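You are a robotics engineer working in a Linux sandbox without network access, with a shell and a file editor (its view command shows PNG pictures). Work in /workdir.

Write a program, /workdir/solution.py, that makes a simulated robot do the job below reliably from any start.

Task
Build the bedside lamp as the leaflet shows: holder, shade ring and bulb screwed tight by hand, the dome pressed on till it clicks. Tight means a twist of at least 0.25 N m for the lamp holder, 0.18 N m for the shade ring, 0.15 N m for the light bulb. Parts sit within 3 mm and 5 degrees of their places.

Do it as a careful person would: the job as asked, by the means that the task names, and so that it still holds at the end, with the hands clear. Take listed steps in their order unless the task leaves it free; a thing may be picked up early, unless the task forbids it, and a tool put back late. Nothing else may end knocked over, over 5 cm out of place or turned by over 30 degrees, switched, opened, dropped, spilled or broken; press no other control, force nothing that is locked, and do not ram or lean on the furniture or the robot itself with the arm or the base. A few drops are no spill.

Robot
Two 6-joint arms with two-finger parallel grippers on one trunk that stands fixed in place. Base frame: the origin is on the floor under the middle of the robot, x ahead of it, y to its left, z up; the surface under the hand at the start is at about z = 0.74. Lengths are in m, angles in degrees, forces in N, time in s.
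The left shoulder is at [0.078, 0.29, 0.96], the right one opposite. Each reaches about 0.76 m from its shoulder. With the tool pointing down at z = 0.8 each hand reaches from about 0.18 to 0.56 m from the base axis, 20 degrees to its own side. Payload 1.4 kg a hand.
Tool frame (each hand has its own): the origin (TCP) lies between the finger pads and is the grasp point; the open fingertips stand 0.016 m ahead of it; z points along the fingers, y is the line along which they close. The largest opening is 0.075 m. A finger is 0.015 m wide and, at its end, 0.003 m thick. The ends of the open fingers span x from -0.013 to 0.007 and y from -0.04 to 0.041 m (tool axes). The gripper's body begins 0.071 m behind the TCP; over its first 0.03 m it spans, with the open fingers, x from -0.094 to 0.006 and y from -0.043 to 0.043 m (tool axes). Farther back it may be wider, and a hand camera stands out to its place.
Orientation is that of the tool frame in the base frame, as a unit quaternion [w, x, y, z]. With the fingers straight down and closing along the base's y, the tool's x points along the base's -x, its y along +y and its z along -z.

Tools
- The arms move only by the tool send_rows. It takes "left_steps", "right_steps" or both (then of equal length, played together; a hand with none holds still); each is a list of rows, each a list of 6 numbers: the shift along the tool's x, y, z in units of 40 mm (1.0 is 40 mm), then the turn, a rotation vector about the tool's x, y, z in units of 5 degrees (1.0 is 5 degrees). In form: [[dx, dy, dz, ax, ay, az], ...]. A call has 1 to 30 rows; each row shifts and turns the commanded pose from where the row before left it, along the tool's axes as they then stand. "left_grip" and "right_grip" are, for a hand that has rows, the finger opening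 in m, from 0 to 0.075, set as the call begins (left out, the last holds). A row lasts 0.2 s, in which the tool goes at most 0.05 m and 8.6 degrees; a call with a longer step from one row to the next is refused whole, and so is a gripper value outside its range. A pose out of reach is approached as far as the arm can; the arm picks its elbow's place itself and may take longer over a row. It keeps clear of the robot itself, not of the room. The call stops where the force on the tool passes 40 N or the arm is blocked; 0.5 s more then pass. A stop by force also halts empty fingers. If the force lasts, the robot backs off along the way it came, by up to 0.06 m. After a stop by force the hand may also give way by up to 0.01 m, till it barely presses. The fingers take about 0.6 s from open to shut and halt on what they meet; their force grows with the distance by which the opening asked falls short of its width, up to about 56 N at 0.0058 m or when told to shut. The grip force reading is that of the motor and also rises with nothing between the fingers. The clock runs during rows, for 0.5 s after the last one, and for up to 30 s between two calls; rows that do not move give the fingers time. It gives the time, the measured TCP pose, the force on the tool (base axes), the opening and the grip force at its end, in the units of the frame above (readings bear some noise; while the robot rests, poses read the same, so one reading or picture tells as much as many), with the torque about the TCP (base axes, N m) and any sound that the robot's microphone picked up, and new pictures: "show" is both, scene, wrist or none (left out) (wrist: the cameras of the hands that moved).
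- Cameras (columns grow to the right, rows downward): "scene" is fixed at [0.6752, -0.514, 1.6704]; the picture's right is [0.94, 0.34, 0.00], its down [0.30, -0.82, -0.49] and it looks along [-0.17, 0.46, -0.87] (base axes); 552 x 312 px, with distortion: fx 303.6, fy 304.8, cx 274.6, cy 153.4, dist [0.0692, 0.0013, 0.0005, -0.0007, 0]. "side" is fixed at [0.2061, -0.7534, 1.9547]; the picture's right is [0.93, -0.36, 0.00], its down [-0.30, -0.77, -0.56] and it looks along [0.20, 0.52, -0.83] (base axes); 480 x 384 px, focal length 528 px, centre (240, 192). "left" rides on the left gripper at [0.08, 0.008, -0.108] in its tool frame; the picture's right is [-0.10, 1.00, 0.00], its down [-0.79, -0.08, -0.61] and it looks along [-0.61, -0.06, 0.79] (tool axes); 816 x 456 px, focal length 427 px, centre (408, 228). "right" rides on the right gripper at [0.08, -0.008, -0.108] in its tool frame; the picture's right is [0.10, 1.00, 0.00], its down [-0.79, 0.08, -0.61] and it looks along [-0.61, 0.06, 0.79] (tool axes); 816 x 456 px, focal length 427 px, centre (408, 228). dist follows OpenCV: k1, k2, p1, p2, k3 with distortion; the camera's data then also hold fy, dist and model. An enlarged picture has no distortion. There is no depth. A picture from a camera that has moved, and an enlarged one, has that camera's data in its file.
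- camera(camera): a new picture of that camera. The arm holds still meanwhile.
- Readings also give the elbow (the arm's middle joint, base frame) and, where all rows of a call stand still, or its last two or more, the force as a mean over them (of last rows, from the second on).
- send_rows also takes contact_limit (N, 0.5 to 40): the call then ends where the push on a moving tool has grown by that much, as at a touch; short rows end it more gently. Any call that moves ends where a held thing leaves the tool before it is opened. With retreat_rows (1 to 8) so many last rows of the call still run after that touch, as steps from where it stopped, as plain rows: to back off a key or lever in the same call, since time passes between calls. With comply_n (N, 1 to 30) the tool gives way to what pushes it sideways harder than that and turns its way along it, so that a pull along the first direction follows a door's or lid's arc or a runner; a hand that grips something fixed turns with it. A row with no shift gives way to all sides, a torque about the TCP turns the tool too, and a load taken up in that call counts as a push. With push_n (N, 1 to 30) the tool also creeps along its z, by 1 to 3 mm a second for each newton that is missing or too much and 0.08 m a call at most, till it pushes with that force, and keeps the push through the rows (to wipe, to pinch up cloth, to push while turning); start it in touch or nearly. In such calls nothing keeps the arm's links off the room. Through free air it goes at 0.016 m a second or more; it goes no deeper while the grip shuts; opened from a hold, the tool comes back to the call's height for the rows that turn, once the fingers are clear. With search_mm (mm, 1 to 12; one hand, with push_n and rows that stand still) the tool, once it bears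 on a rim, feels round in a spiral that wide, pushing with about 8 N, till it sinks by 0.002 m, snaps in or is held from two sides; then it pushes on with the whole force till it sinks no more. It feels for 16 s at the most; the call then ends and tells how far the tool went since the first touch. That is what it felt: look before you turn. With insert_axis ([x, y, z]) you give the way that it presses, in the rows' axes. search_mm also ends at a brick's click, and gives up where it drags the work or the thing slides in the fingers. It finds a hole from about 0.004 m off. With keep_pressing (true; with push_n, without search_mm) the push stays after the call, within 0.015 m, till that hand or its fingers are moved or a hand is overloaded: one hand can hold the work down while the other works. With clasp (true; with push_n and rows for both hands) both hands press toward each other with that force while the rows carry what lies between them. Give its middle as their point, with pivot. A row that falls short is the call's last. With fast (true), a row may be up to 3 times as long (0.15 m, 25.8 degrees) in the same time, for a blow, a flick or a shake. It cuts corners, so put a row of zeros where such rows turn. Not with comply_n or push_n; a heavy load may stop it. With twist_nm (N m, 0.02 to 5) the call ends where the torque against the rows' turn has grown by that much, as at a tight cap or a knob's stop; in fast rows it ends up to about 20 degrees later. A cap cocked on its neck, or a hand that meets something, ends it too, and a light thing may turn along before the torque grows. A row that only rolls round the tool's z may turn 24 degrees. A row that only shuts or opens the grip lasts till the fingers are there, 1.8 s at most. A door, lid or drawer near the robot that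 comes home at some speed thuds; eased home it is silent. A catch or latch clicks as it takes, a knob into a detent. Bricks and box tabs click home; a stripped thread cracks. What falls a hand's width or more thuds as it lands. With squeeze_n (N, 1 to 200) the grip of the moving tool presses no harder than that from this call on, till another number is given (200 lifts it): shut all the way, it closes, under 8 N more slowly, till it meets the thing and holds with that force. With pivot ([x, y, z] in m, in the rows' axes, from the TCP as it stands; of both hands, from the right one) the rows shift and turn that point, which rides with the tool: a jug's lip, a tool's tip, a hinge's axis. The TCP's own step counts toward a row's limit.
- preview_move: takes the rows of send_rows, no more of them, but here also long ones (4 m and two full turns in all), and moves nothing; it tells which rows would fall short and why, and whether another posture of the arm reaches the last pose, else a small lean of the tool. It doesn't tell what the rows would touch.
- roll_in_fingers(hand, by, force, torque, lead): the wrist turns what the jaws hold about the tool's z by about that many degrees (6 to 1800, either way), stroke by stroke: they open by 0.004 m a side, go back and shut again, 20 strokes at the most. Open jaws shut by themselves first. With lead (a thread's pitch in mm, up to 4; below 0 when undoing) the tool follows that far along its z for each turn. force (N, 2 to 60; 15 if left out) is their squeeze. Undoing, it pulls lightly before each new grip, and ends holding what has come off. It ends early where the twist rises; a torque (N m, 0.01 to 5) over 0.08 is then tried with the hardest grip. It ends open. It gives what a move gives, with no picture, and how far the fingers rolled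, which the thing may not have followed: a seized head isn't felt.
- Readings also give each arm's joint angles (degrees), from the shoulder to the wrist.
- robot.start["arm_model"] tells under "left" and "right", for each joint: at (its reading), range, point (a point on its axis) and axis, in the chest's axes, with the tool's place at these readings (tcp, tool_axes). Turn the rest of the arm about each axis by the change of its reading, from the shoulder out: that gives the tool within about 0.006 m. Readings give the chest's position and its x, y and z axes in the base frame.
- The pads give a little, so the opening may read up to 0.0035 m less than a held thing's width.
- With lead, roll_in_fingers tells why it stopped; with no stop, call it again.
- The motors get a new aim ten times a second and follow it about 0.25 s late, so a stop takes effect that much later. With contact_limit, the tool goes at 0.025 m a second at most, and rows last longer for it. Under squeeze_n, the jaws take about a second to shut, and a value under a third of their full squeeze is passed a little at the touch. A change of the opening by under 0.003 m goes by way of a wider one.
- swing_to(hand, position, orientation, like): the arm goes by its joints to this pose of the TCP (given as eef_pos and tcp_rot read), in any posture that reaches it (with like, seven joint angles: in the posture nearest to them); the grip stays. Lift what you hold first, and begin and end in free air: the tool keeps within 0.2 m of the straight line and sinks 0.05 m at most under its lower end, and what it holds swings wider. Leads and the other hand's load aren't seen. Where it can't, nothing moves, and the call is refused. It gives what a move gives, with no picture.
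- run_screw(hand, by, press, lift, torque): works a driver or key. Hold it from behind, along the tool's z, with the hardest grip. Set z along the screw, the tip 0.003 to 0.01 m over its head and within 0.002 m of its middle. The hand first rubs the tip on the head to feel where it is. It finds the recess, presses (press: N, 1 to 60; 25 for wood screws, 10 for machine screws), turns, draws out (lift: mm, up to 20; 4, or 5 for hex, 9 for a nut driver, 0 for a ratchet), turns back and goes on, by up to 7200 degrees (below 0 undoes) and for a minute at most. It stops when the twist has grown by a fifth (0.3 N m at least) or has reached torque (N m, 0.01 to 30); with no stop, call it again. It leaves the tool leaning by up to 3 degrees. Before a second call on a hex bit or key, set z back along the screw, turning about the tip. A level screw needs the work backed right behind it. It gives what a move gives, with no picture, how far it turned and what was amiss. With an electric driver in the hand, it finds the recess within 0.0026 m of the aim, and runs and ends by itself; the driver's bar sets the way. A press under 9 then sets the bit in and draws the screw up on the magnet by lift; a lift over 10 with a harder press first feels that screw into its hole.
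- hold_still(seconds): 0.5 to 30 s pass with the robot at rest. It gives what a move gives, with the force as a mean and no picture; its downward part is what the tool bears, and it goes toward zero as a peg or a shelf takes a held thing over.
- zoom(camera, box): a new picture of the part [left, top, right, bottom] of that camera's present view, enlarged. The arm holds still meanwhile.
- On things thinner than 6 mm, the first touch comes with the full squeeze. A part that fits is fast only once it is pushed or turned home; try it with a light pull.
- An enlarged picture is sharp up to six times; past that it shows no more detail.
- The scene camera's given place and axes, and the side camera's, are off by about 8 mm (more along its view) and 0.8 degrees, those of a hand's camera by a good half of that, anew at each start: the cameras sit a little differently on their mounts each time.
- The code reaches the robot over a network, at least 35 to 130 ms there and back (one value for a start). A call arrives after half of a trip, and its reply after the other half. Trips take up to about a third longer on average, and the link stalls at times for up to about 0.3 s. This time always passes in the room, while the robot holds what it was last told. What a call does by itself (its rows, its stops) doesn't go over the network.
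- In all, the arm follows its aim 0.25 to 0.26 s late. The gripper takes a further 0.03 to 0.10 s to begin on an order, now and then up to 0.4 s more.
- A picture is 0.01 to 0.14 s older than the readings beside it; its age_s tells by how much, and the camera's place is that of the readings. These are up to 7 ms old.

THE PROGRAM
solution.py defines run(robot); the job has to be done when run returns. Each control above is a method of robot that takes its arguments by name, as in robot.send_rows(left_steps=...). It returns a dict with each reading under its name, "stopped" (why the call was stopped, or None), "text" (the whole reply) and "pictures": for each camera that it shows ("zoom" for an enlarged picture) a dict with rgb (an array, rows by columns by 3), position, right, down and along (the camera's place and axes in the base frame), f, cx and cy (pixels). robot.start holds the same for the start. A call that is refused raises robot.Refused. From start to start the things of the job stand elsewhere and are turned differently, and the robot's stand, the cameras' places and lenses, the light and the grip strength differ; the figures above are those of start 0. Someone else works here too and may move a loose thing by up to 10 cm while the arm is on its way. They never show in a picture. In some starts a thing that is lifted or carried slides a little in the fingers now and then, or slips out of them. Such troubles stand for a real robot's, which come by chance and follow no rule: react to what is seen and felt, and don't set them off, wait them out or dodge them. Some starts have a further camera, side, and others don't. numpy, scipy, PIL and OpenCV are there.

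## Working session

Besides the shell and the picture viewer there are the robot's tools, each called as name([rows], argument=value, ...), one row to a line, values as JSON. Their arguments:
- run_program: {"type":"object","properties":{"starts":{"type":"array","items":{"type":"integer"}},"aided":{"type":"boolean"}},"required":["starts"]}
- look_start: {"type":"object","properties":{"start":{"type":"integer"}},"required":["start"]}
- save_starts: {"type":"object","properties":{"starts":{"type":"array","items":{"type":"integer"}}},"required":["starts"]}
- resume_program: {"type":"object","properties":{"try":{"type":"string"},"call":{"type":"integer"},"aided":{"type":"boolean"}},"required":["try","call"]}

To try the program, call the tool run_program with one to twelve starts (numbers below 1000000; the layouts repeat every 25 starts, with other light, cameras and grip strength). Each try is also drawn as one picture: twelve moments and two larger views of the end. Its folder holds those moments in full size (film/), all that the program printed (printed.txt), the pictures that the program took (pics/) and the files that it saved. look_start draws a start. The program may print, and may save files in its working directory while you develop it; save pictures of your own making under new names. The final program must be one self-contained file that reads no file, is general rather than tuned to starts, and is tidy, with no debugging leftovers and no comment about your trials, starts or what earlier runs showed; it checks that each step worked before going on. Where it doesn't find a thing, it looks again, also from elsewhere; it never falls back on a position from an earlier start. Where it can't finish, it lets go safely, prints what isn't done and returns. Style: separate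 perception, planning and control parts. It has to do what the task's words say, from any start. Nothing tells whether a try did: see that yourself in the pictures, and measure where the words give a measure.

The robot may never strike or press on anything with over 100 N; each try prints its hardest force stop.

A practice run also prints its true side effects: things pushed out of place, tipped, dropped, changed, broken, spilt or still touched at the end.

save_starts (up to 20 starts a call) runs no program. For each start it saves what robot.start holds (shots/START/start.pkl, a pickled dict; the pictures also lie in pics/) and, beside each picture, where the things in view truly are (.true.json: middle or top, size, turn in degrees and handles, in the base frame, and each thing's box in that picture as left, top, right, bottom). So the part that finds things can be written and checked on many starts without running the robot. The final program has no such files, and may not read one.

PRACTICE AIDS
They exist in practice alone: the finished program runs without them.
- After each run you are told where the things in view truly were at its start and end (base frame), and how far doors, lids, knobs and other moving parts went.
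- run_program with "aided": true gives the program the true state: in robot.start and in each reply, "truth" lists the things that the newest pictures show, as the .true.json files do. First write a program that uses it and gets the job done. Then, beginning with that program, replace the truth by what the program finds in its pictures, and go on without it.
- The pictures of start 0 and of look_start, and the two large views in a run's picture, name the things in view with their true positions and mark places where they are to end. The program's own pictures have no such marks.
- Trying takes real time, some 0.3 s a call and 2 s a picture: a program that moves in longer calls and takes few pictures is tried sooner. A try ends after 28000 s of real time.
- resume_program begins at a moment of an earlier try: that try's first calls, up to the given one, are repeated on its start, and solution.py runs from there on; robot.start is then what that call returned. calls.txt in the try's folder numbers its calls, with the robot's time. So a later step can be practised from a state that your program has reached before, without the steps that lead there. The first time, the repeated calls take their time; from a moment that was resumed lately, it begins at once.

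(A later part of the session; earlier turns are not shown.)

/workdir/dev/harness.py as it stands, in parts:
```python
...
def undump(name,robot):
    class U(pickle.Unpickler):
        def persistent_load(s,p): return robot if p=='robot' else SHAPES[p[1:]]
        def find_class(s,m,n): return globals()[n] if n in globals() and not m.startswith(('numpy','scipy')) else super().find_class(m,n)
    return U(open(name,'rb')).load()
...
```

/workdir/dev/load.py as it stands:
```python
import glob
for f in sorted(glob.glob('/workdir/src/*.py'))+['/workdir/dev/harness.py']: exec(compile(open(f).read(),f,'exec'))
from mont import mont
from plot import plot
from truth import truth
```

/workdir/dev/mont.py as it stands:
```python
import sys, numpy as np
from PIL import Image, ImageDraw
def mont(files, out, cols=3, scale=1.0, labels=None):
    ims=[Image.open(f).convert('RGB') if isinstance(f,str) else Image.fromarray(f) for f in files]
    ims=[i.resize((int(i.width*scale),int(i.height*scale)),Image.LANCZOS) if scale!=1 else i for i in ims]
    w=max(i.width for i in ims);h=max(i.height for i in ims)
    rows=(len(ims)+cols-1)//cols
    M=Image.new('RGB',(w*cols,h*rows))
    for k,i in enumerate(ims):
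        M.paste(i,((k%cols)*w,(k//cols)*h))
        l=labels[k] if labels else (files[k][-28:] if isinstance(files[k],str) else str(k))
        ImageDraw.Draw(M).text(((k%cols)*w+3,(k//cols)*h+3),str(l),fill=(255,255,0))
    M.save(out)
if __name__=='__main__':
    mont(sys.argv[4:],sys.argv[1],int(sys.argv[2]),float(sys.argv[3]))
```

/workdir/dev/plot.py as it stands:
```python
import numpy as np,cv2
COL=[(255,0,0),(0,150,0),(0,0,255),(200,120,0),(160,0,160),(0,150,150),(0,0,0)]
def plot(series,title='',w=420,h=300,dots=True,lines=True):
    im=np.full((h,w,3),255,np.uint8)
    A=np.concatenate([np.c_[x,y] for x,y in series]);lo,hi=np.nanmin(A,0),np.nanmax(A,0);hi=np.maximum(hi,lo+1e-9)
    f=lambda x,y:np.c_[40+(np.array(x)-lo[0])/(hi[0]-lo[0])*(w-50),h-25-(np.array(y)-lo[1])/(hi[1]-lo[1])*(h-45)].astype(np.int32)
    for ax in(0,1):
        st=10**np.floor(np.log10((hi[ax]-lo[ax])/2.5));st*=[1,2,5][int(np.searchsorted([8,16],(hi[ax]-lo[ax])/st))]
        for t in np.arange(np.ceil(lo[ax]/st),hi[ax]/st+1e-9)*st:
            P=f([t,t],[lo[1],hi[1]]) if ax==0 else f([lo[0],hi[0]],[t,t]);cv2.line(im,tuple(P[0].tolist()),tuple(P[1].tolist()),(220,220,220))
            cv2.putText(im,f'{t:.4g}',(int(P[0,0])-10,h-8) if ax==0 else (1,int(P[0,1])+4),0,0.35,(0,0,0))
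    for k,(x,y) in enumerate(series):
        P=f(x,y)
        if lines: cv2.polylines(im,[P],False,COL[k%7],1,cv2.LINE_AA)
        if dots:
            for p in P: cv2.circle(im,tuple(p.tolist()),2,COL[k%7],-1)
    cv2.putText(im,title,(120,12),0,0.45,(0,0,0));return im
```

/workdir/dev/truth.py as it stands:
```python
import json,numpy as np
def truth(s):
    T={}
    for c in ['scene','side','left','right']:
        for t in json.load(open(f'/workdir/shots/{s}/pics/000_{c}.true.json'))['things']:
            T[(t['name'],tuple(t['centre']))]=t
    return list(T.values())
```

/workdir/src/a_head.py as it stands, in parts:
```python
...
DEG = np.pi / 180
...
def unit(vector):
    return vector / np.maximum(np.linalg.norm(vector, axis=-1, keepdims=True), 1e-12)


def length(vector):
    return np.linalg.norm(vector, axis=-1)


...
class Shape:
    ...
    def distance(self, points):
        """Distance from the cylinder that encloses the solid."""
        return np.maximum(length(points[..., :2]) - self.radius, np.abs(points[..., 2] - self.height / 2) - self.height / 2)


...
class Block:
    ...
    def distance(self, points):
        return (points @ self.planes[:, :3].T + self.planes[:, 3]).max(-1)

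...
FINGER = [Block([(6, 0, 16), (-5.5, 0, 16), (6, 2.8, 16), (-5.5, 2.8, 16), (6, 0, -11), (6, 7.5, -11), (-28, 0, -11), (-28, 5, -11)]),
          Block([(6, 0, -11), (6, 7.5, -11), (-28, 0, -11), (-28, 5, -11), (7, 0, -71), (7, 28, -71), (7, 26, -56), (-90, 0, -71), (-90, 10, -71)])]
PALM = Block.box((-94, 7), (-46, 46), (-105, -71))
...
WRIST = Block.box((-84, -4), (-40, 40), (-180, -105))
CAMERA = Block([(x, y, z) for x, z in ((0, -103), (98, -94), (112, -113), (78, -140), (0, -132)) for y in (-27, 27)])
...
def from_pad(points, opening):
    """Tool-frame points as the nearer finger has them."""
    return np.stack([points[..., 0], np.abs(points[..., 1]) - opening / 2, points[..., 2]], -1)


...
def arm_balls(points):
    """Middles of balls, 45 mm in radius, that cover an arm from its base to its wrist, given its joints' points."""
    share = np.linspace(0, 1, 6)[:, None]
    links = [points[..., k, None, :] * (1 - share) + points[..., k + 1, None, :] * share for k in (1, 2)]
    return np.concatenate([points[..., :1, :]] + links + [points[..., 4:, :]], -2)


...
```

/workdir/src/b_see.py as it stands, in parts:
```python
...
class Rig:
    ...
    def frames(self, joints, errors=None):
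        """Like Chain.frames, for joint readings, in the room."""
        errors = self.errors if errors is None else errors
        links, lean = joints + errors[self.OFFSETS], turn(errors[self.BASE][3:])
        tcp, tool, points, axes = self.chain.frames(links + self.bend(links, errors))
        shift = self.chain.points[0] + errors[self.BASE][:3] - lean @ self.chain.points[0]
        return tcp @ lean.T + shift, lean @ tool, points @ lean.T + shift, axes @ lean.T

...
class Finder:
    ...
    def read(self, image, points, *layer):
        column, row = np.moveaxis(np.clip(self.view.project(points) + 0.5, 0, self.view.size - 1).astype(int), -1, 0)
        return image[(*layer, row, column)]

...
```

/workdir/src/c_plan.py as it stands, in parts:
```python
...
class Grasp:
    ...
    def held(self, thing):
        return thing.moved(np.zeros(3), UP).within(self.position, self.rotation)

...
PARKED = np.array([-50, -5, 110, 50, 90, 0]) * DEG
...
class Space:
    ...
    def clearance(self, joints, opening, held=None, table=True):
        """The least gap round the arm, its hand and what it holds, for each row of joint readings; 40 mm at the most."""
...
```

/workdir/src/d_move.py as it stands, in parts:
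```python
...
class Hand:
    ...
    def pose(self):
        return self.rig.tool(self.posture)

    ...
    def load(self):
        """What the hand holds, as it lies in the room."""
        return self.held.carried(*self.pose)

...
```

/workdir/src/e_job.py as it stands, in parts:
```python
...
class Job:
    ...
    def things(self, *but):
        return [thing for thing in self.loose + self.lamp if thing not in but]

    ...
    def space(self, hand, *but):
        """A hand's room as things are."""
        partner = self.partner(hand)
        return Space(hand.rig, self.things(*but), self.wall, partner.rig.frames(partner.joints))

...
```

```bash
cd /workdir; for s in 0 1 2 3; do echo == $s; grep -E "^(scene|left|right|credit|STOCK|DRAG|SEAT|TROUBLE|real|RECOUNT|NO POST)" runs/038_start$s/log.txt | cut -c1-330; done
```

```text
== 0
scene ['spacer', 'dome', 'sleeve', 'bead', 'shade', 'stand', 'cover', 'collar', 'ring', 'collar', 'foot', 'holder'] missing ['bulb']
left 6 fingers 0.93 [-0.3  0.1 -0.1  1.8  0.6  0.4] [17.4  7.8 -2.1] [-0.1 -0.7  0. ] 33
right 6 fingers 0.94 [ 0.1  0.3 -0.2 -1.  -0.6 -0.1] [ 9.3  7.3 -2.4] [ 0.  -1.2  0. ] 46
credit [('spacer', np.float64(0.82)), ('dome', np.float64(0.83)), ('sleeve', np.float64(0.87)), ('bead', np.float64(0.86)), ('shade', np.float64(0.73)), ('stand', np.float64(0.28)), ('cover', np.float64(0.99)), ('collar', np.float64(0.79)), ('ring', np.float64(0.9)), ('collar', np.float64(0.08)), ('foot', np.float64(1.0)), ('hol
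STOCK missing [] spacer[12.2  9.7  0. ] dome[14.6 11.1  0. ] sleeve[ 9.7 10.3  0. ] bead[10.2  9.9  0. ] shade[13.2 11.8  0. ] cover[11.3  9.1  0. ] collar[ 8.  10.5  0. ] ring[12.6 10.4  0. ] holder[12.3  9.6  0. ] collar[ 8.9 10.3  0. ] stand[13.5 10.8  0. ] bulb[12.8 12.4  0. ] foot[12.  11.3  0. ]
DRAG left [634.  132.3 740. ] [454.  -17.7 740. ] 15
SEAT cover 0.2 t 309.1 foot [450. -34. 740.] tilt 0 yaw 9.0; cover [451. -34. 742.] tilt 0 yaw 83.0
SEAT collar 0.07 t 385.4 foot [450. -34. 740.] tilt 0 yaw 9.0; collar [552. 283. 740.] tilt 0 yaw -154.0; collar [450. -34. 776.] tilt 0 yaw -108.0
SEAT sleeve -0.02 t 439.6 foot [450. -34. 740.] tilt 0 yaw 9.0; sleeve [450. -34. 787.] tilt 0 yaw 140.0
SEAT bead -0.21 t 484.9 foot [450. -34. 740.] tilt 0 yaw 9.0; bead [450. -34. 827.] tilt 0 yaw 30.0
SEAT collar -0.72 t 545.5 foot [450. -34. 740.] tilt 0 yaw 9.0; collar [450. -34. 851.] tilt 0 yaw 170.0; collar [450. -34. 776.] tilt 0 yaw -108.0
SEAT spacer -1.07 t 636.6 foot [450. -34. 740.] tilt 0 yaw 9.0; spacer [450. -34. 862.] tilt 0 yaw 3.0
SEAT holder 0.44 t 1014.6 foot [450. -37. 740.] tilt 0 yaw 5.0; holder [450. -37. 872.] tilt 0 yaw 15.0
SEAT shade 0.74 t 1074.9 foot [450. -37. 740.] tilt 0 yaw 5.0; shade [449. -37. 888.] tilt 0 yaw -92.0
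TROUBLE ring the right arm has no free way t 1066.7 1099.9 ['build:2031', 'perform:1981', 'lead_in:1857', 'goto:1650', 'route:1063']
TROUBLE ring 0.0751 is not a number from 0 to 0.075 t 1066.7 1099.9 ['build:2029', 'free_hands:2008', 'grip:1403', 'send:1250', 'g:2088', 'call:67', '_answer:53']
TROUBLE ring 0.0751 is not a number from 0 to 0.075 t 1066.7 1099.9 ['build:2029', 'free_hands:2008', 'grip:1403', 'send:1250', 'g:2088', 'call:67', '_answer:53']
TROUBLE ring 0.0751 is not a number from 0 to 0.075 t 1066.7 1099.9 ['build:2029', 'free_hands:2008', 'grip:1403', 'send:1250', 'g:2088', 'call:67', '_answer:53']
TROUBLE ring 0.0751 is not a number from 0 to 0.075 t 1066.7 1099.9 ['build:2029', 'free_hands:2008', 'grip:1403', 'send:1250', 'g:2088', 'call:67', '_answer:53']
real 1308.36 cpu 120.38 {'send_rows': array([473. , 999.8]), 'zoom': array([42. , 28.6]), 'camera': array([153. , 103.7])}
== 1
scene ['dome', 'bulb', 'stand', 'cover', 'shade', 'spacer', 'foot', 'sleeve', 'ring', 'holder'] missing ['collar', 'bead', 'collar']
left 6 fingers 0.93 [ 0.2 -0.  -0.1  0.8  0.9 -1.7] [ 0.7 -5.7 -3.2] [-0.  -1.1 -0. ] 31
right 6 fingers 0.93 [-0.3  0.4  0.   0.7 -0.6  1.8] [ 0.3 -3.9  0.5] [ 0.  -0.9 -0. ] 38
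credit [('dome', np.float64(0.81)), ('bulb', np.float64(0.89)), ('stand', np.float64(0.95)), ('cover', np.float64(0.97)), ('shade', np.float64(0.8)), ('spacer', np.float64(0.79)), ('foot', np.float64(0.98)), ('sleeve', np.float64(0.85)), ('ring', np.float64(0.85)), ('holder', np.float64(0.82))]
STOCK missing [] dome[-3.1 -2.5  0. ] bulb[-3.6 -3.1  0. ] stand[-3.8 -2.4  0. ] cover[-3.5 -2.3  0. ] shade[-3.2 -2.3  0. ] spacer[-4.2 -1.5  0. ] sleeve[-3.2 -1.6  0. ] ring[-3.7 -2.4  0. ] holder[-3.6 -1.6  0. ] bead[-4.8  0.2  0. ] collar[-4. -1.  0.] collar[-4.  -2.2  0. ] foot[-3.1 -2.2  0. ]
DRAG left [588.9 -77.2 740. ] [378.9 152.8 740. ] 28
SEAT cover -0.79 t 316.8 foot [391. 149. 740.] tilt 0 yaw -174.0; cover [390. 149. 742.] tilt 0 yaw 58.0
DRAG right [388.2 147.7 740. ] [348.2  67.7 740. ] 6
TROUBLE collar the left arm has no free way t 316.8 301.8 ['build:2031', 'perform:1979', 'bring_near:1760', 'drag:1779', 'park:1641', 'goto:1650', 'route:1063']
credit [('dome', np.float64(0.83)), ('bulb', np.float64(0.76)), ('stand', np.float64(0.96)), ('shade', np.float64(0.85)), ('spacer', np.float64(0.81)), ('sleeve', np.float64(0.86)), ('ring', np.float64(0.86)), ('holder', np.float64(0.83)), ('bead', np.float64(0.87)), ('collar', np.float64(0.83)), ('collar', np.float64(0.79))]
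STOCK missing [] dome[-2.6 -2.4  0. ] bulb[-3.1 -3.   0. ] stand[-3.4 -2.4  0. ] shade[-2.6 -2.2  0. ] spacer[-3.9 -1.3  0. ] sleeve[-3.  -1.6  0. ] ring[-3.3 -2.3  0. ] holder[-3.3 -1.6  0. ] bead[-5.  -1.4  0. ] collar[-5.3 -0.9  0. ] collar[-4.  -2.2  0. ] foot[-205.4  221.6    0. ] cover[ 55.6 126.6   2. ]
DRAG right [386.6 146.6 740. ] [346.6  66.6 740. ] 6
SEAT collar 0.84 t 526.9 foot [347.  80. 740.] tilt 0 yaw -101.0; collar [564. 245. 740.] tilt 0 yaw -131.0; collar [348.  81. 776.] tilt 0 yaw -57.0
SEAT sleeve 0.1 t 641.7 foot [347.  80. 740.] tilt 0 yaw -101.0; sleeve [347.  80. 787.] tilt 0 yaw 101.0
SEAT bead -0.06 t 693.4 foot [347.  80. 740.] tilt 0 yaw -101.0; bead [347.  81. 827.] tilt 0 yaw -56.0
SEAT collar -0.25 t 754.1 foot [347.  80. 740.] tilt 0 yaw -101.0; collar [348.  80. 851.] tilt 0 yaw -153.0; collar [348.  81. 776.] tilt 0 yaw -57.0
SEAT spacer 0.0 t 812.3 foot [347.  80. 740.] tilt 0 yaw -101.0; spacer [348.  80. 862.] tilt 0 yaw 150.0
SEAT holder 0.12 t 1177.4 foot [347.  81. 740.] tilt 0 yaw -102.0; holder [347.  81. 872.] tilt 0 yaw -154.0
SEAT shade 1.25 t 1260.5 foot [347.  81. 740.] tilt 0 yaw -102.0; shade [348.  80. 888.] tilt 0 yaw -35.0
TROUBLE ring the left arm has no free way t 1319.1 1321.6 ['build:2031', 'perform:1996', 'park:1641', 'goto:1650', 'route:1063']
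credit [('dome', np.float64(0.82)), ('bulb', 0), ('stand', np.float64(0.96))]
STOCK missing [] dome[-2.9 -2.5  0. ] stand[-3.7 -2.3  0. ] bulb[-3.3 -3.   0. ] foot[-248.6  152.5    0. ] cover[12.4 57.5  2. ] collar[-145.6   28.5   36. ] sleeve[ -24.6 -173.5   47. ] bead[-123.6  179.5   87. ] collar[-145.6   28.5  111. ] spacer[-103.6 -279.5  122. ] holder[ -7.6 201.5 132. ] shade[-189.6  317.5  147.5] rin
SEAT ring 0.71 t 1628.7 foot [347.  81. 740.] tilt 0 yaw -102.0; ring [347.  81. 891.] tilt 0 yaw 76.0
TROUBLE bulb the left arm was stopped on its way t 1741.5 1736.1 ['build:2031', 'perform:1999', 'screw:1933', 'regrasp:1910', 'reach_for:1679', 'goto:1651']
RECOUNT left [-0.  -1.5  0.7 -0.5 -0.2  0.2]
credit [('dome', 0), ('stand', np.float64(0.94))]
STOCK missing [] stand[-3.7 -2.2  0. ] dome[-3.6 -2.   0. ] foot[-248.1  154.     0. ] cover[12.9 59.   2. ] collar[-145.1   30.    36. ] sleeve[ -24.1 -172.    47. ] bead[-123.1  181.    87. ] collar[-145.1   30.   111. ] spacer[-103.1 -278.   122. ] holder[ -7.1 203.  132. ] shade[-189.1  319.   147.5] ring[-58.1 323.  149. ] 
TROUBLE bulb the left arm was stopped on its way t 1825.1 1799.3 ['build:2031', 'perform:1999', 'screw:1933', 'regrasp:1910', 'reach_for:1679', 'goto:1651']
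RECOUNT left [-0.  -1.5  0.6 -0.4 -0.2  0.2]
credit [('stand', np.float64(0.93)), ('dome', 0)]
STOCK missing [] stand[-3.7 -2.2  0. ] dome[-24.7  -7.3   0. ] foot[-248.7  153.5    0. ] cover[12.3 58.5  2. ] collar[-145.7   29.5   36. ] sleeve[ -24.7 -172.5   47. ] bead[-123.7  180.5   87. ] collar[-145.7   29.5  111. ] spacer[-103.7 -278.5  122. ] holder[ -7.7 202.5 132. ] shade[-189.7  318.5  147.5] ring[-58.7 322.5 149.
TROUBLE bulb the left arm was stopped on its way t 1915.4 1883.1 ['build:2031', 'perform:1999', 'screw:1933', 'regrasp:1910', 'reach_for:1679', 'goto:1651']
credit [('stand', np.float64(0.95)), ('dome', 0)]
STOCK missing [] stand[-3.7 -2.2  0. ] dome[-3.6 -1.9  0. ] foot[-248.3  153.9    0. ] cover[12.7 58.9  2. ] collar[-145.3   29.9   36. ] sleeve[ -24.3 -172.1   47. ] bead[-123.3  180.9   87. ] collar[-145.3   29.9  111. ] spacer[-103.3 -278.1  122. ] holder[ -7.3 202.9 132. ] shade[-189.3  318.9  147.5] ring[-58.3 322.9 149. ] 
TROUBLE bulb the left arm was stopped on its way t 1998.5 1971.8 ['build:2031', 'perform:1999', 'screw:1933', 'regrasp:1910', 'reach_for:1679', 'goto:1651']
RECOUNT left [-0.2 -1.5  0.2  0.1 -0.1 -0.1]
credit [('stand', np.float64(0.95)), ('dome', 0)]
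STOCK missing [] stand[-3.7 -2.2  0. ] dome[-23.9  -6.4   0. ] foot[-249.   153.8    0. ] cover[12.  58.8  2. ] collar[-146.    29.8   36. ] sleeve[ -25.  -172.2   47. ] bead[-124.   180.8   87. ] collar[-146.    29.8  111. ] spacer[-104.  -278.2  122. ] holder[ -8.  202.8 132. ] shade[-190.   318.8  147.5] ring[-59.  322.8 149.
TROUBLE bulb the left arm was stopped on its way t 2085.2 2056.9 ['build:2031', 'perform:1999', 'screw:1933', 'regrasp:1910', 'reach_for:1679', 'goto:1651']
real 2200.16 cpu 288.51 {'send_rows': array([ 813. , 1637.7]), 'zoom': array([108. ,  53.1]), 'camera': array([260. , 165.2])}
== 2
scene ['cover', 'stand', 'foot', 'spacer', 'sleeve', 'collar', 'bead', 'collar', 'dome', 'bulb', 'holder', 'ring'] missing ['shade']
left 6 fingers 0.94 [-0.2  0.4 -0.1  3.   0.4 -1.8] [11.2  5.6 -2.5] [ 0.  -0.9  0. ] 47
right 6 fingers 0.93 [-0.1  0.3  0.1 -1.6 -1.4 -0.3] [-2.6  3.9  0.3] [ 0.1 -0.7 -0. ] 41
credit [('cover', np.float64(1.0)), ('stand', np.float64(0.94)), ('foot', np.float64(0.98)), ('spacer', np.float64(0.82)), ('sleeve', np.float64(0.86)), ('collar', np.float64(0.82)), ('bead', np.float64(0.87)), ('collar', np.float64(0.77)), ('dome', np.float64(0.75)), ('bulb', np.float64(0.18)), ('holder', np.float64(0.84)), ('r
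STOCK missing [] cover[-0.2  7.4  0. ] stand[2.8 7.8 0. ] spacer[1.  7.3 0. ] sleeve[-1.4  8.2  0. ] collar[-2.7  6.7  0. ] bead[-0.3  8.1  0. ] collar[-1.8  8.7  0. ] dome[ 1.  12.7  0. ] holder[1.5 8.3 0. ] ring[1.2 7.4 0. ] shade[ 1.3 11.2  0. ] bulb[4.4 8.8 0. ] foot[0.2 9.8 0. ]
DRAG right [594.2 -12.2 740. ] [464.2 -42.2 740. ] 9
SEAT cover -1.4 t 268.6 foot [471. -49. 740.] tilt 0 yaw 46.0; cover [471. -50. 742.] tilt 0 yaw 90.0
SEAT collar -0.14 t 341.2 foot [471. -49. 740.] tilt 0 yaw 46.0; collar [528. 227. 740.] tilt 0 yaw 22.0; collar [471. -49. 776.] tilt 0 yaw 111.0
SEAT sleeve 0.29 t 403.6 foot [471. -49. 740.] tilt 0 yaw 46.0; sleeve [472. -49. 787.] tilt 0 yaw -35.0
SEAT bead -0.01 t 453.8 foot [471. -49. 740.] tilt 0 yaw 46.0; bead [471. -49. 827.] tilt 0 yaw -13.0
SEAT collar -0.61 t 502.8 foot [471. -49. 740.] tilt 0 yaw 46.0; collar [472. -49. 851.] tilt 0 yaw -2.0; collar [471. -49. 776.] tilt 0 yaw 111.0
SEAT spacer -1.67 t 559.2 foot [471. -49. 740.] tilt 0 yaw 46.0; spacer [471. -49. 862.] tilt 0 yaw 91.0
TROUBLE holder a pose is out of the right arm's reach t 648.2 662.6 ['build:2031', 'perform:1998', 'let_go:1731', 'back_off:1335', 'slide:1330']
TROUBLE holder a pose is out of the right arm's reach t 663.4 664.2 ['build:2029', 'free_hands:2015', 'back_off:1335', 'slide:1330']
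TROUBLE holder a pose is out of the right arm's reach t 665.0 665.9 ['build:2029', 'free_hands:2015', 'back_off:1335', 'slide:1330']
TROUBLE holder a pose is out of the right arm's reach t 666.7 667.5 ['build:2029', 'free_hands:2015', 'back_off:1335', 'slide:1330']
TROUBLE holder a pose is out of the right arm's reach t 668.3 669.1 ['build:2029', 'free_hands:2015', 'back_off:1335', 'slide:1330']
real 694.18 cpu 110.06 {'send_rows': array([246. , 442.4]), 'zoom': array([35., 21.]), 'camera': array([98. , 66.7])}
== 3
scene ['spacer', 'bulb', 'stand', 'holder', 'collar', 'collar', 'sleeve', 'ring', 'bead', 'foot', 'dome', 'cover'] missing ['shade']
left 6 fingers 0.89 [-0.2  0.2  0.   4.1 -0.8  2.5] [14.6  3.4 -3.2] [ 0.1 -1.1  0. ] 12
right 6 fingers 0.95 [ 0.2 -0.  -0.1 -1.5  2.1 -1.6] [11.8  9.7 -1. ] [ 0.3 -1.2  0. ] 23
credit [('spacer', np.float64(0.74)), ('bulb', np.float64(0.81)), ('stand', np.float64(0.94)), ('holder', np.float64(0.7)), ('collar', np.float64(0.6)), ('collar', np.float64(0.09)), ('sleeve', np.float64(0.12)), ('ring', np.float64(0.72)), ('bead', np.float64(0.56)), ('foot', np.float64(0.62)), ('dome', 0), ('cover', np.float64
STOCK missing [] spacer[24.4 10.   0. ] bulb[-6.5  5.6  0. ] stand[-8.2  8.1  0. ] holder[21.4  5.5  0. ] collar[22.9 10.9  0. ] ring[20.4  5.4  0. ] bead[25.5 13.3  0. ] cover[-7.4  1.4  0. ] sleeve[-7.4  1.3  0. ] collar[-5.6  1.9  0. ] shade[22.8  4.4  0. ] dome[-14.5   9.8   0. ] foot[-6.4  2.3  0. ]
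DRAG right [ 521.6 -122.7  740. ] [471.6 -42.7 740. ] 6
TROUBLE cover the foot is not where it was t 62.8 142.7 ['build:2031', 'perform:1979', 'bring_near:1760', 'drag:1780', 'reach_for:1683', 'refit:1611']
TROUBLE cover 0.0751 is not a number from 0 to 0.075 t 62.8 142.7 ['build:2029', 'free_hands:2008', 'grip:1403', 'send:1250', 'g:2088', 'call:67', '_answer:53']
TROUBLE cover 0.0751 is not a number from 0 to 0.075 t 62.8 142.7 ['build:2029', 'free_hands:2008', 'grip:1403', 'send:1250', 'g:2088', 'call:67', '_answer:53']
TROUBLE cover 0.0751 is not a number from 0 to 0.075 t 62.8 142.7 ['build:2029', 'free_hands:2008', 'grip:1403', 'send:1250', 'g:2088', 'call:67', '_answer:53']
TROUBLE cover 0.0751 is not a number from 0 to 0.075 t 62.8 142.7 ['build:2029', 'free_hands:2008', 'grip:1403', 'send:1250', 'g:2088', 'call:67', '_answer:53']
real 206.08 cpu 73.78 {'send_rows': array([20. , 62.2]), 'zoom': array([9., 4.]), 'camera': array([13. , 13.2])}
```

View /workdir/runs/038_start1/film.png

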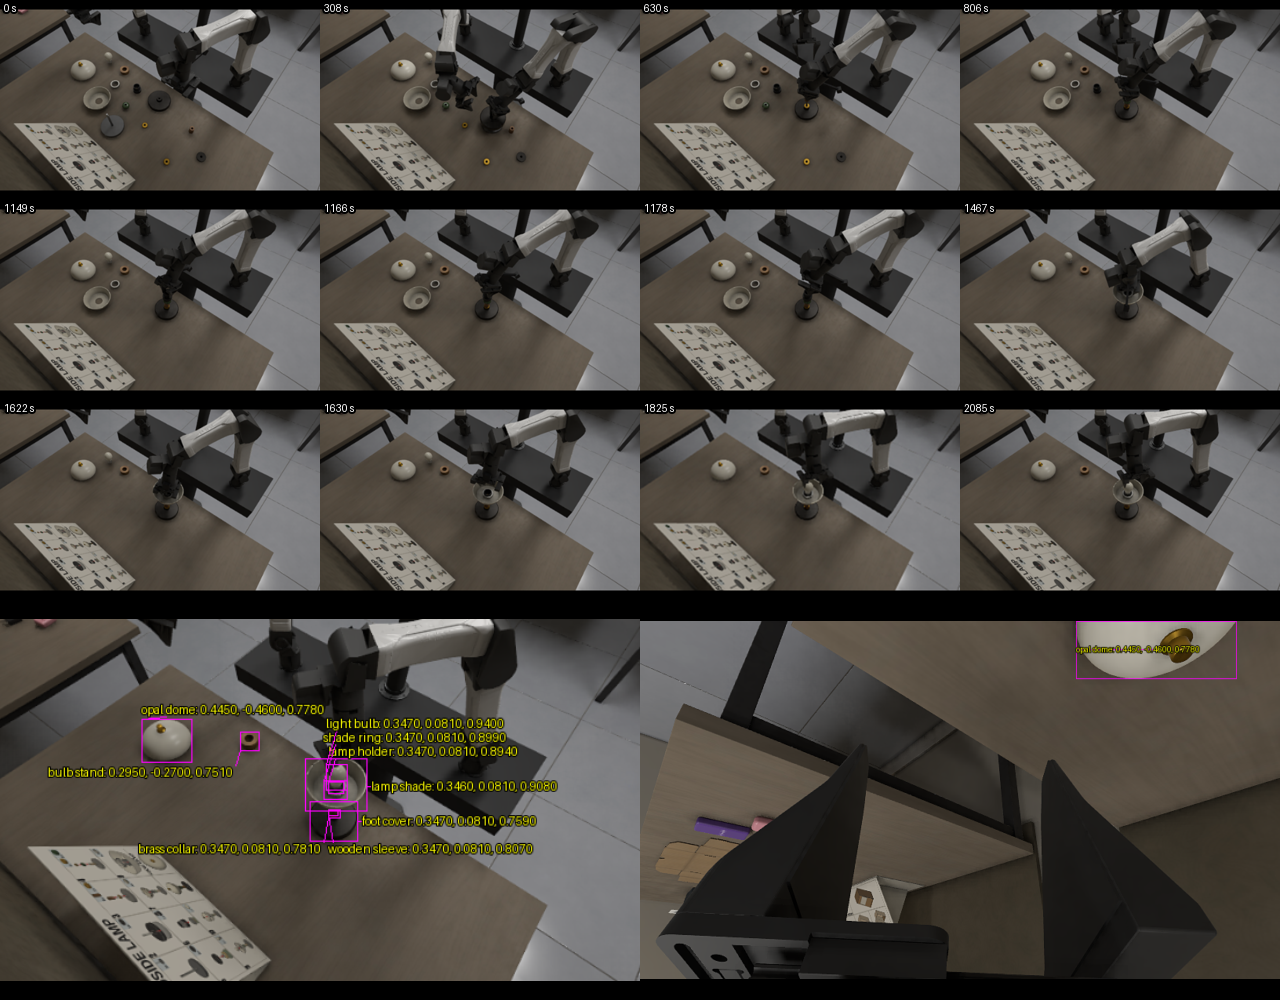

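```bash
cd /workdir; awk '/^SEAT shade/{p=1} p' runs/038_start1/log.txt | grep -v "^STOCK\|^credit\|  lamp\|  height" | cut -c1-260 | head -120
```

```text
SEAT shade 1.25 t 1260.5 foot [347.  81. 740.] tilt 0 yaw -102.0; shade [348.  80. 888.] tilt 0 yaw -35.0
REACH ring right cost 0.0 q [  9.5  11.6 138.5  -1.5  89.6  -4.1] t 1269.4
  refit ring [ 1.1  0.2 -0.9] 0.89 218
  refit ring [0.1 0.1 0.4] 0.93 217
  at [0.4 0.6 0.6] t 1275.8 F [-4.4, -0.8, 3.9] M [0.12, 0.01, -0.01] gap 0.0725 
  up [ 0.4 -0.2 37.1] strain [ 0.   0.1  0.  -0.1 -0.1  0.1] t 1281.8 F [0.8, -0.4, -3.2] M [0.04, -0.08, -0.02] gap 0.0503 
  inhand [-0.   0.1 -0.2] [ 0.   0.3 -0. ] sup 0.86 209 gap 50.3
MATE ring [ 47.7  41.   59.4  68.5  61.2 -71.8]
  inhand [-0.  0.  0.] [-0.1 -0.1  0. ] sup 0.87 211 gap 50.3
    view own [-1.5 -1.7 23.3] sup 0.87 211 0.69 355 tilt [1.2 0.7] => [-1.6 -1.7 23.3] +- [0.8 1.2 0.9] true [-1.  -3.  23.4]
    view obs [-4.5 -1.6 25.1] sup 0.82 100 0.56 606 tilt [0.9 0.9] => [-1.1 -2.3 23.8] +- [0.3 0.2 0.2] true [-1.  -2.  23.4]
  settled 1.18 t 1310.7 F [2.7, 1.7, 0.3] M [0.02, 0.01, 0.02] gap 0.0503 
  inhand [-0.1  0.   0.2] [-0.  0.  0.] sup 0.87 210 gap 50.3
    view own [-0.6  1.6  6. ] sup 0.87 210 0.69 316 tilt [-0.4 -0.3] => [-0.   0.8  6.6] +- [0.3 0.4 0.3] true [1.  0.  6.4]
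    view obs [-0.3  0.7  6.5] sup 0.9 94 0.54 616 tilt [-0.4 -0.4] => [-0.1  0.8  6.5] +- [0.2 0.2 0.2] true [0.  0.  7.4]
  sunk [-0.4  0.  -3.8] t 1316.4 F [-2.1, -1.4, 1.5] M [0.04, -0.02, -0.01] gap 0.0503 
  inhand [ 0.2 -0.  -0.3] [ 0.   0.1 -0. ] sup 0.93 194 gap 50.3
    view own [-1.2  0.7 -4.4] sup 0.93 194 0.72 326 tilt [0.3 0.7] => [-0.4 -0.3 -3.7] +- [0.2 0.3 0.2] true [ 0.   0.  -3.6]
    view obs [-1.   0.  -4.2] sup 0.88 92 0.64 602 tilt [0.4 0.6] => [-0.7 -0.  -4. ] +- [0.2 0.2 0.2] true [ 0.   0.  -3.6]
  down [-0.7 -0.5  0.3] t 1321.6 F [4.1, 3.2, -1.1] M [-0.18, 0.19, 0.0] gap 0.0503  ring [347.  80. 898.] tilt 0 yaw 86.0
  drop -1.0
TROUBLE ring the left arm has no free way t 1319.1 1321.6 ['build:2031', 'perform:1996', 'park:1641', 'goto:1650', 'route:1063']
REACH ring left cost 1.2 q [ 41.   21.4  80.6  81.3 107.8 102.9] t 1434.1
  refit ring [0.6 2.8 1. ] 0.9 173
  refit ring [ 0.4 -0.6 -0.1] 0.93 183
  at [ 0.4  0.4 -1.5] t 1446.4 F [1.5, 0.3, 1.5] M [-0.01, 0.03, -0.05] gap 0.0717 
  stroke 210 z 157.1 -6 -3 0 3 -1 0 1 -2 -1 -1 0 -2 -1 [-2.2 -0.4 -0.5] t 1466.5 ring [347.  81. 897.] tilt 0 yaw -118.0
  refit ring [0.7 2.3 0.2] 0.76 170
  at [-0.2  1.  -0.6] t 1476.6 F [-2.5, 2.4, -1.2] M [0.0, -0.01, -0.03] gap 0.0722 
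  stroke 210 z 156.1 -6 -6 -2 -7 -1 -2 2 1 -4 -3 -1 -5 -1 -2 [-2.8 -2.6 -1.1] t 1498.5 ring [347.  81. 895.] tilt 0 yaw 32.0
  refit ring [ 0.2  0.3 -0.4] 0.71 170
  at [-1.1  0.2 -0.3] t 1511.2 F [-1.6, 2.0, -1.5] M [0.01, -0.08, 0.02] gap 0.072 
  stroke 210 z 154.5 -3 -5 -2 1 2 -1 -4 1 -2 -2 -2 2 -1 0 [-3.4 -3.1 -0.6] t 1534.6 ring [347.  81. 894.] tilt 0 yaw -177.0
  refit ring [ 0.1  0.7 -1.3] 0.72 138
  at [0.6 0.9 0.4] t 1544.8 F [-2.9, 2.3, -0.8] M [-0.02, -0.05, -0.02] gap 0.0721 
  stroke 210 z 152.1 -1 -5 1 0 -1 3 1 0 -3 0 1 -3 -3 -4 [-3.7 -3.6 -0.6] t 1566.7 ring [347.  81. 893.] tilt 0 yaw -27.0
  refit ring [-0.1 -0.1  0.4] 0.66 139
  at [-0.2  0.9 -0.1] t 1578.4 F [-2.8, 3.8, -1.8] M [-0.04, 0.0, 0.0] gap 0.0722 
  stroke 210 z 151.3 -2 1 -3 -3 -1 -2 -3 -4 0 1 0 5 3 4 [-5.4 -4.9  0.2] t 1600.6 ring [347.  81. 891.] tilt 0 yaw 124.0
  refit ring [-0.  -0.1 -0.4] 0.75 122
  at [ 0.4 -0.7  0.6] t 1614.5 F [-2.5, 1.4, 0.6] M [-0.05, -0.02, 0.0] gap 0.072 
    tw -342 0.33 [ 1.2 -2.5  0.1] [-0.1  0.2  0.   0.  -0.1 -2.5] t 1622.2 F [2.3, -3.5, 2.6] M [0.22, 0.09, 0.41] gap 0.0501  foot [347.  81. 740.] tilt 0 yaw -102.0; ring [347.  81. 891.] tilt 0 yaw 78.0
    tw -345 0.40 [ 1.3 -2.5  0.1] [-0.   0.1  0.1 -0.1 -0.1 -2.9] t 1623.0 F [2.2, -2.5, 3.3] M [0.16, 0.16, 0.48] gap 0.0502  foot [347.  81. 740.] tilt 0 yaw -102.0; ring [347.  81. 891.] tilt 0 yaw 76.0
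  stroke 51 z 150.6 -2 -5 33 40 [ 1.3 -2.5  0.1] t 1623.0 ring [347.  81. 891.] tilt 0 yaw 76.0
SEAT ring 0.71 t 1628.7 foot [347.  81. 740.] tilt 0 yaw -102.0; ring [347.  81. 891.] tilt 0 yaw 76.0
REACH bulb right cost 0.0 q [ -8.4  -6.8 143.5  26.7 117.3  58. ] t 1636.3
  refit bulb [-0.   0.5  0.5] 0.98 105
  refit bulb [ 0.7 -1.1 -1.3] 0.83 162
  at [-0.4  0.6  1. ] t 1641.5 F [0.9, 0.5, 1.0] M [-0.05, 0.04, -0.04] gap 0.0673 
  up [ 0.4 -0.3 39.7] strain [-0.2  0.2 -0.4  0.2  0.1 -0.2] t 1647.6 F [0.0, 0.3, -2.9] M [0.03, -0.01, 0.04] gap 0.0432 
  inhand [-0.2  0.2  0.2] [ 0.2 -0.5 -0.1] sup 0.75 153 gap 43.2
MATE bulb [ 48.3  37.6  56.9  68.5  64.5 -58.1]
  inhand [ 0.1 -0.  -0.8] [-0.1  0.5  0.1] sup 0.87 150 gap 43.2
    view own [ 4.5 -2.6 23.8] sup 0.87 150 0.72 338 tilt [-0.2  1.2] => [ 4.6 -3.  24.3] +- [0.5 1.2 1.1] true [ 5.  -3.  24.4]
    view obs [ 4.5 -3.9 24.7] sup 0.71 119 0.61 609 tilt [-0.5  1.4] => [ 4.8 -3.8 24.8] +- [0.2 0.2 0.2] true [ 4.  -3.  24.4]
  settled 0.93 t 1681.2 F [3.7, 4.0, 1.8] M [0.0, 0.0, -0.01] gap 0.0432 
  inhand [0.  0.  0.2] [-0.   0.1  0. ] sup 0.86 149 gap 43.2
    view own [0.8 0.6 6.1] sup 0.86 149 0.6 349 tilt [-0.5  0.2] => [ 1.  -0.   6.7] +- [0.3 0.4 0.4] true [ 1.  -1.   7.4]
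    view obs [ 1.1 -0.5  7.3] sup 0.71 119 0.61 662 tilt [-1.   0.1] => [ 1.1 -0.4  7.2] +- [0.2 0.2 0.2] true [ 0.  -1.   7.4]
  settled 0.67 t 1686.7 F [1.9, 2.2, -0.2] M [-0.04, -0.01, -0.03] gap 0.0432 
  inhand [ 0. -0. -0.] [ 0.   0.1 -0. ] sup 0.88 150 gap 43.2
    view own [-0.2  0.8  6.8] sup 0.88 150 0.65 344 tilt [-0.6 -0.1] => [0.1 0.7 6.7] +- [0.2 0.2 0.2] true [-1.   0.   6.4]
    view obs [-0.1  1.3  7. ] sup 0.68 119 0.63 640 tilt [-1.  -0.4] => [0.1 0.9 6.7] +- [0.2 0.2 0.2] true [-1.   1.   6.4]
  sunk [ -1.2   0.6 -10.9] t 1696.3 F [-3.3, -3.5, -1.1] M [-0.06, -0.08, -0.02] gap 0.0433 
  inhand [-0.1 -0.3 -0.1] [ 1.  -0.2 -0.6] sup 0.7 132 gap 43.3
    view own [  0.5  -1.3 -12.3] sup 0.7 132 0.54 391 tilt [-0.1  0.8] => [ -0.    0.4 -11.6] +- [0.2 0.3 0.3] true [  0.    0.  -12.6]
    view obs [ -2.5   0.6 -12. ] sup 0.87 76 0.62 696 tilt [-0.4  0.2] => [ -0.2   0.4 -12. ] +- [0.2 0.2 0.2] true [  0.    0.  -12.6]
  down [-0.6  0.   2.4] t 1701.5 F [3.0, 4.1, 1.9] M [-0.13, 0.16, 0.06] gap 0.0433  bulb [347.  81. 903.] tilt 0 yaw -127.0
  drop -1.0
  stroke 120 z 160.4 -3 0 0 -4 -1 -4 -2 -1 [ 2.6 -0.8  2.1] t 1720.2 bulb [347.  81. 902.] tilt 0 yaw 120.0
  TEXT 1741.5 left hand out of reach, approached as far as the arm can: row 22 (row 22: joint 4 at its end (1 is at the shoulder); short by 0.007 m and 1.0 degrees)
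TROUBLE bulb the left arm was stopped on its way t 1741.5 1736.1 ['build:2031', 'perform:1999', 'screw:1933', 'regrasp:1910', 'reach_for:1679', 'goto:1651']
RECOUNT left [-0.  -1.5  0.7 -0.5 -0.2  0.2]
  TEXT 1825.1 left hand out of reach, approached as far as the arm can: row 23 (row 23: joint 4 at its end (1 is at the shoulder); short by 0.007 m and 1.0 degrees)
TROUBLE bulb the left arm was stopped on its way t 1825.1 1799.3 ['build:2031', 'perform:1999', 'screw:1933', 'regrasp:1910', 'reach_for:1679', 'goto:1651']
RECOUNT left [-0.  -1.5  0.6 -0.4 -0.2  0.2]
  TEXT 1915.4 left hand out of reach, approached as far as the arm can: row 22 (row 22: joint 4 at its end (1 is at the shoulder); short by 0.008 m and 1.0 degrees)
TROUBLE bulb the left arm was stopped on its way t 1915.4 1883.1 ['build:2031', 'perform:1999', 'screw:1933', 'regrasp:1910', 'reach_for:1679', 'goto:1651']
  TEXT 1998.5 left hand out of reach, approached as far as the arm can: row 22 (row 22: joint 4 at its end (1 is at the shoulder); short by 0.009 m and 1.0 degrees)
TROUBLE bulb the left arm was stopped on its way t 1998.5 1971.8 ['build:2031', 'perform:1999', 'screw:1933', 'regrasp:1910', 'reach_for:1679', 'goto:1651']
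RECOUNT left [-0.2 -1.5  0.2  0.1 -0.1 -0.1]
  TEXT 2085.2 left hand out of reach, approached as far as the arm can: row 23 (row 23: joint 4 at its end (1 is at the shoulder); short by 0.014 m and 1.0 degrees)
TROUBLE bulb the left arm was stopped on its way t 2085.2 2056.9 ['build:2031', 'perform:1999', 'screw:1933', 'regrasp:1910', 'reach_for:1679', 'goto:1651']
real 2200.16 cpu 288.51 {'send_rows': array([ 813. , 1637.7]), 'zoom': array([108. ,  53.1]), 'camera': array([260. , 165.2])}
```

```bash
cd /workdir; cat > dev/dbg1.py <<'E'
exec(open('/workdir/dev/load.py').read())
import sys
job=undump(sys.argv[1],None)
for h in job.hands: print(h.side,h.joints/DEG,h.pose[0]*1000,h.held and h.held.name,h.opening)
print([(t.name,(t.position*1000).round()) for t in job.things()])
hand=job.hands[int(sys.argv[2])]
sp=job.space(hand)
def parts(sp,joints,opening,held=None):
    self=sp
    tcp,tool,points,_=self.rig.frames(joints)
    balls = arm_balls(points)
    own = np.vstack([self.points, balls[:3] + unit(tcp - balls[:3]) * 0.045]) - tcp
    own = own[length(own) < 0.22] @ tool
    d={'arms':length(balls[:, None] - self.other_balls).min() - 0.125,'wristballs':length(balls[-4:, None] - self.high_points).min() - 0.045}
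    for n,b in zip(('palm','wrist','cam'),(PALM,WRIST,CAMERA)):
        if len(own): d[n]=b.distance(own).min()
        d[n+'_o']=(b.distance((self.other_balls - tcp) @ tool) - 0.08).min()
    if len(own):
        d['fing']=min(block.distance(from_pad(own, opening)).min() for block in FINGER)
        if held is not None: d['held']=held.shape.distance((own - held.position) @ held.axes).min()
    return {k:round(v*1000) for k,v in d.items() if v<0.04}
print('start',parts(sp,hand.joints,hand.opening,hand.held),sp.clearance(hand.joints,hand.opening,hand.held))
print('parked',parts(sp,PARKED,hand.opening,hand.held),sp.clearance(PARKED,hand.opening,hand.held))
E
OMP_NUM_THREADS=1 python dev/dbg1.py runs/038_start1/job1.pkl 0;OMP_NUM_THREADS=1 python dev/dbg1.py runs/038_start1/job2.pkl 0; OMP_NUM_THREADS=1 python dev/dbg1.py runs/038_start0/job1.pkl 1; python - <<'E'
import pickle
s=pickle.load(open('/workdir/shots/0/start.pkl','rb'));print(s['arm_model']['left'])
E
```

```text
left [ 23.5   1.4 147.9 -14.2  87.9   1.8] [367.3 157.3 841.4] None 0.048
right [ 33.7  48.4  58.8  61.1  42.1 -77.4] [423.4  51.  903.7] None 0.0749
[('dome', array([ 442., -462.,  740.])), ('bulb', array([ 296., -393.,  740.])), ('stand', array([ 292., -272.,  740.])), ('shade', array([ 530., -242.,  740.])), ('spacer', array([443., 356., 740.])), ('sleeve', array([365., 249., 740.])), ('ring', array([ 399., -246.,  740.])), ('holder', array([ 348., -126.,  740.])), ('bead', array([ 462., -103.,  740.])), ('collar', array([484.,  48., 740.])), ('collar', array([560., 243., 740.])), ('foot', array([388., 148., 740.])), ('cover', array([388., 148., 742.]))]
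start {'cam': 27, 'fing': 18} [0.]
parked {} [0.]
left [ 69.4 -25.5 120.3  64.9 115.8  53.3] [ 172.6  113.  1004. ] None 0.0748
right [ 47.7  40.1  64.6  63.   61.3 -70.2] [344.7  75.5 916.4] ring 0.0503
[('dome', array([ 442., -462.,  740.])), ('bulb', array([ 295., -393.,  740.])), ('stand', array([ 291., -272.,  740.])), ('foot', array([343.,  78., 740.])), ('cover', array([343.,  78., 742.])), ('collar', array([343.,  78., 776.])), ('sleeve', array([343.,  78., 787.])), ('bead', array([343.,  78., 827.])), ('collar', array([343.,  78., 851.])), ('spacer', array([343.,  78., 862.])), ('holder', array([343.,  78., 872.])), ('shade', array([343.,  78., 888.])), ('ring', array([343.,  79., 899.]))]
start {'palm_o': 38} [0.]
parked {} [0.]
left [ -1.1  23.   84.8  72.5  41.3 -90.8] [446.4 222.6 967.4] None 0.0751
right [ 12.2  57.7  64.4  64.8  50.5 -97.5] [ 507.1 -121.9  792.1] ring 0.0493
[('dome', array([ 636., -350.,  740.])), ('stand', array([ 358., -207.,  740.])), ('bulb', array([ 462., -282.,  740.])), ('foot', array([462., -28., 740.])), ('cover', array([462., -28., 742.])), ('collar', array([462., -28., 776.])), ('sleeve', array([462., -28., 787.])), ('bead', array([462., -28., 827.])), ('collar', array([462., -28., 851.])), ('spacer', array([462., -28., 862.])), ('holder', array([462., -28., 872.])), ('shade', array([462., -28., 888.]))]
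start {'palm': 13, 'wrist': 28, 'cam': 39, 'fing': 10, 'held': 18} [0.]
parked {} [0.]
{'at': [28.49, 11.5, 0.0, 95.9, 72.24, 89.28, 28.3], 'range': [[-148.0, 173.0], [-88.0, 118.0], [0.0, 0.0], [2.0, 175.0], [-88.0, 88.0], [2.0, 178.0], [-118.0, 118.0]], 'point': [[0.06, 0.3, -0.0409], [0.0776, 0.2904, 0.0], [0.0776, 0.2904, 0.0], [0.1238, 0.2653, 0.2587], [0.3451, 0.1452, 0.2427], [0.3802, 0.1262, 0.1689], [0.3455, 0.1445, 0.1334]], 'axis': [[0.0, 0.0, -1.0], [0.4771, 0.8789, 0.0], [0.0, 0.0, 0.0], [0.4771, 0.8789, 0.0], [0.4771, 0.8789, 0.0], [0.8789, -0.4771, 0.0062], [0.0006, 0.0141, 0.9999]], 'slides': [False, False, False, False, False, False, False], 'tcp': [0.3014, 0.1428, 0.0024], 'tool_axes': [[-1.0, 0.0034, 0.0005], [0.0033, 0.9999, -0.0141], [-0.0006, -0.0141, -0.9999]]}
```

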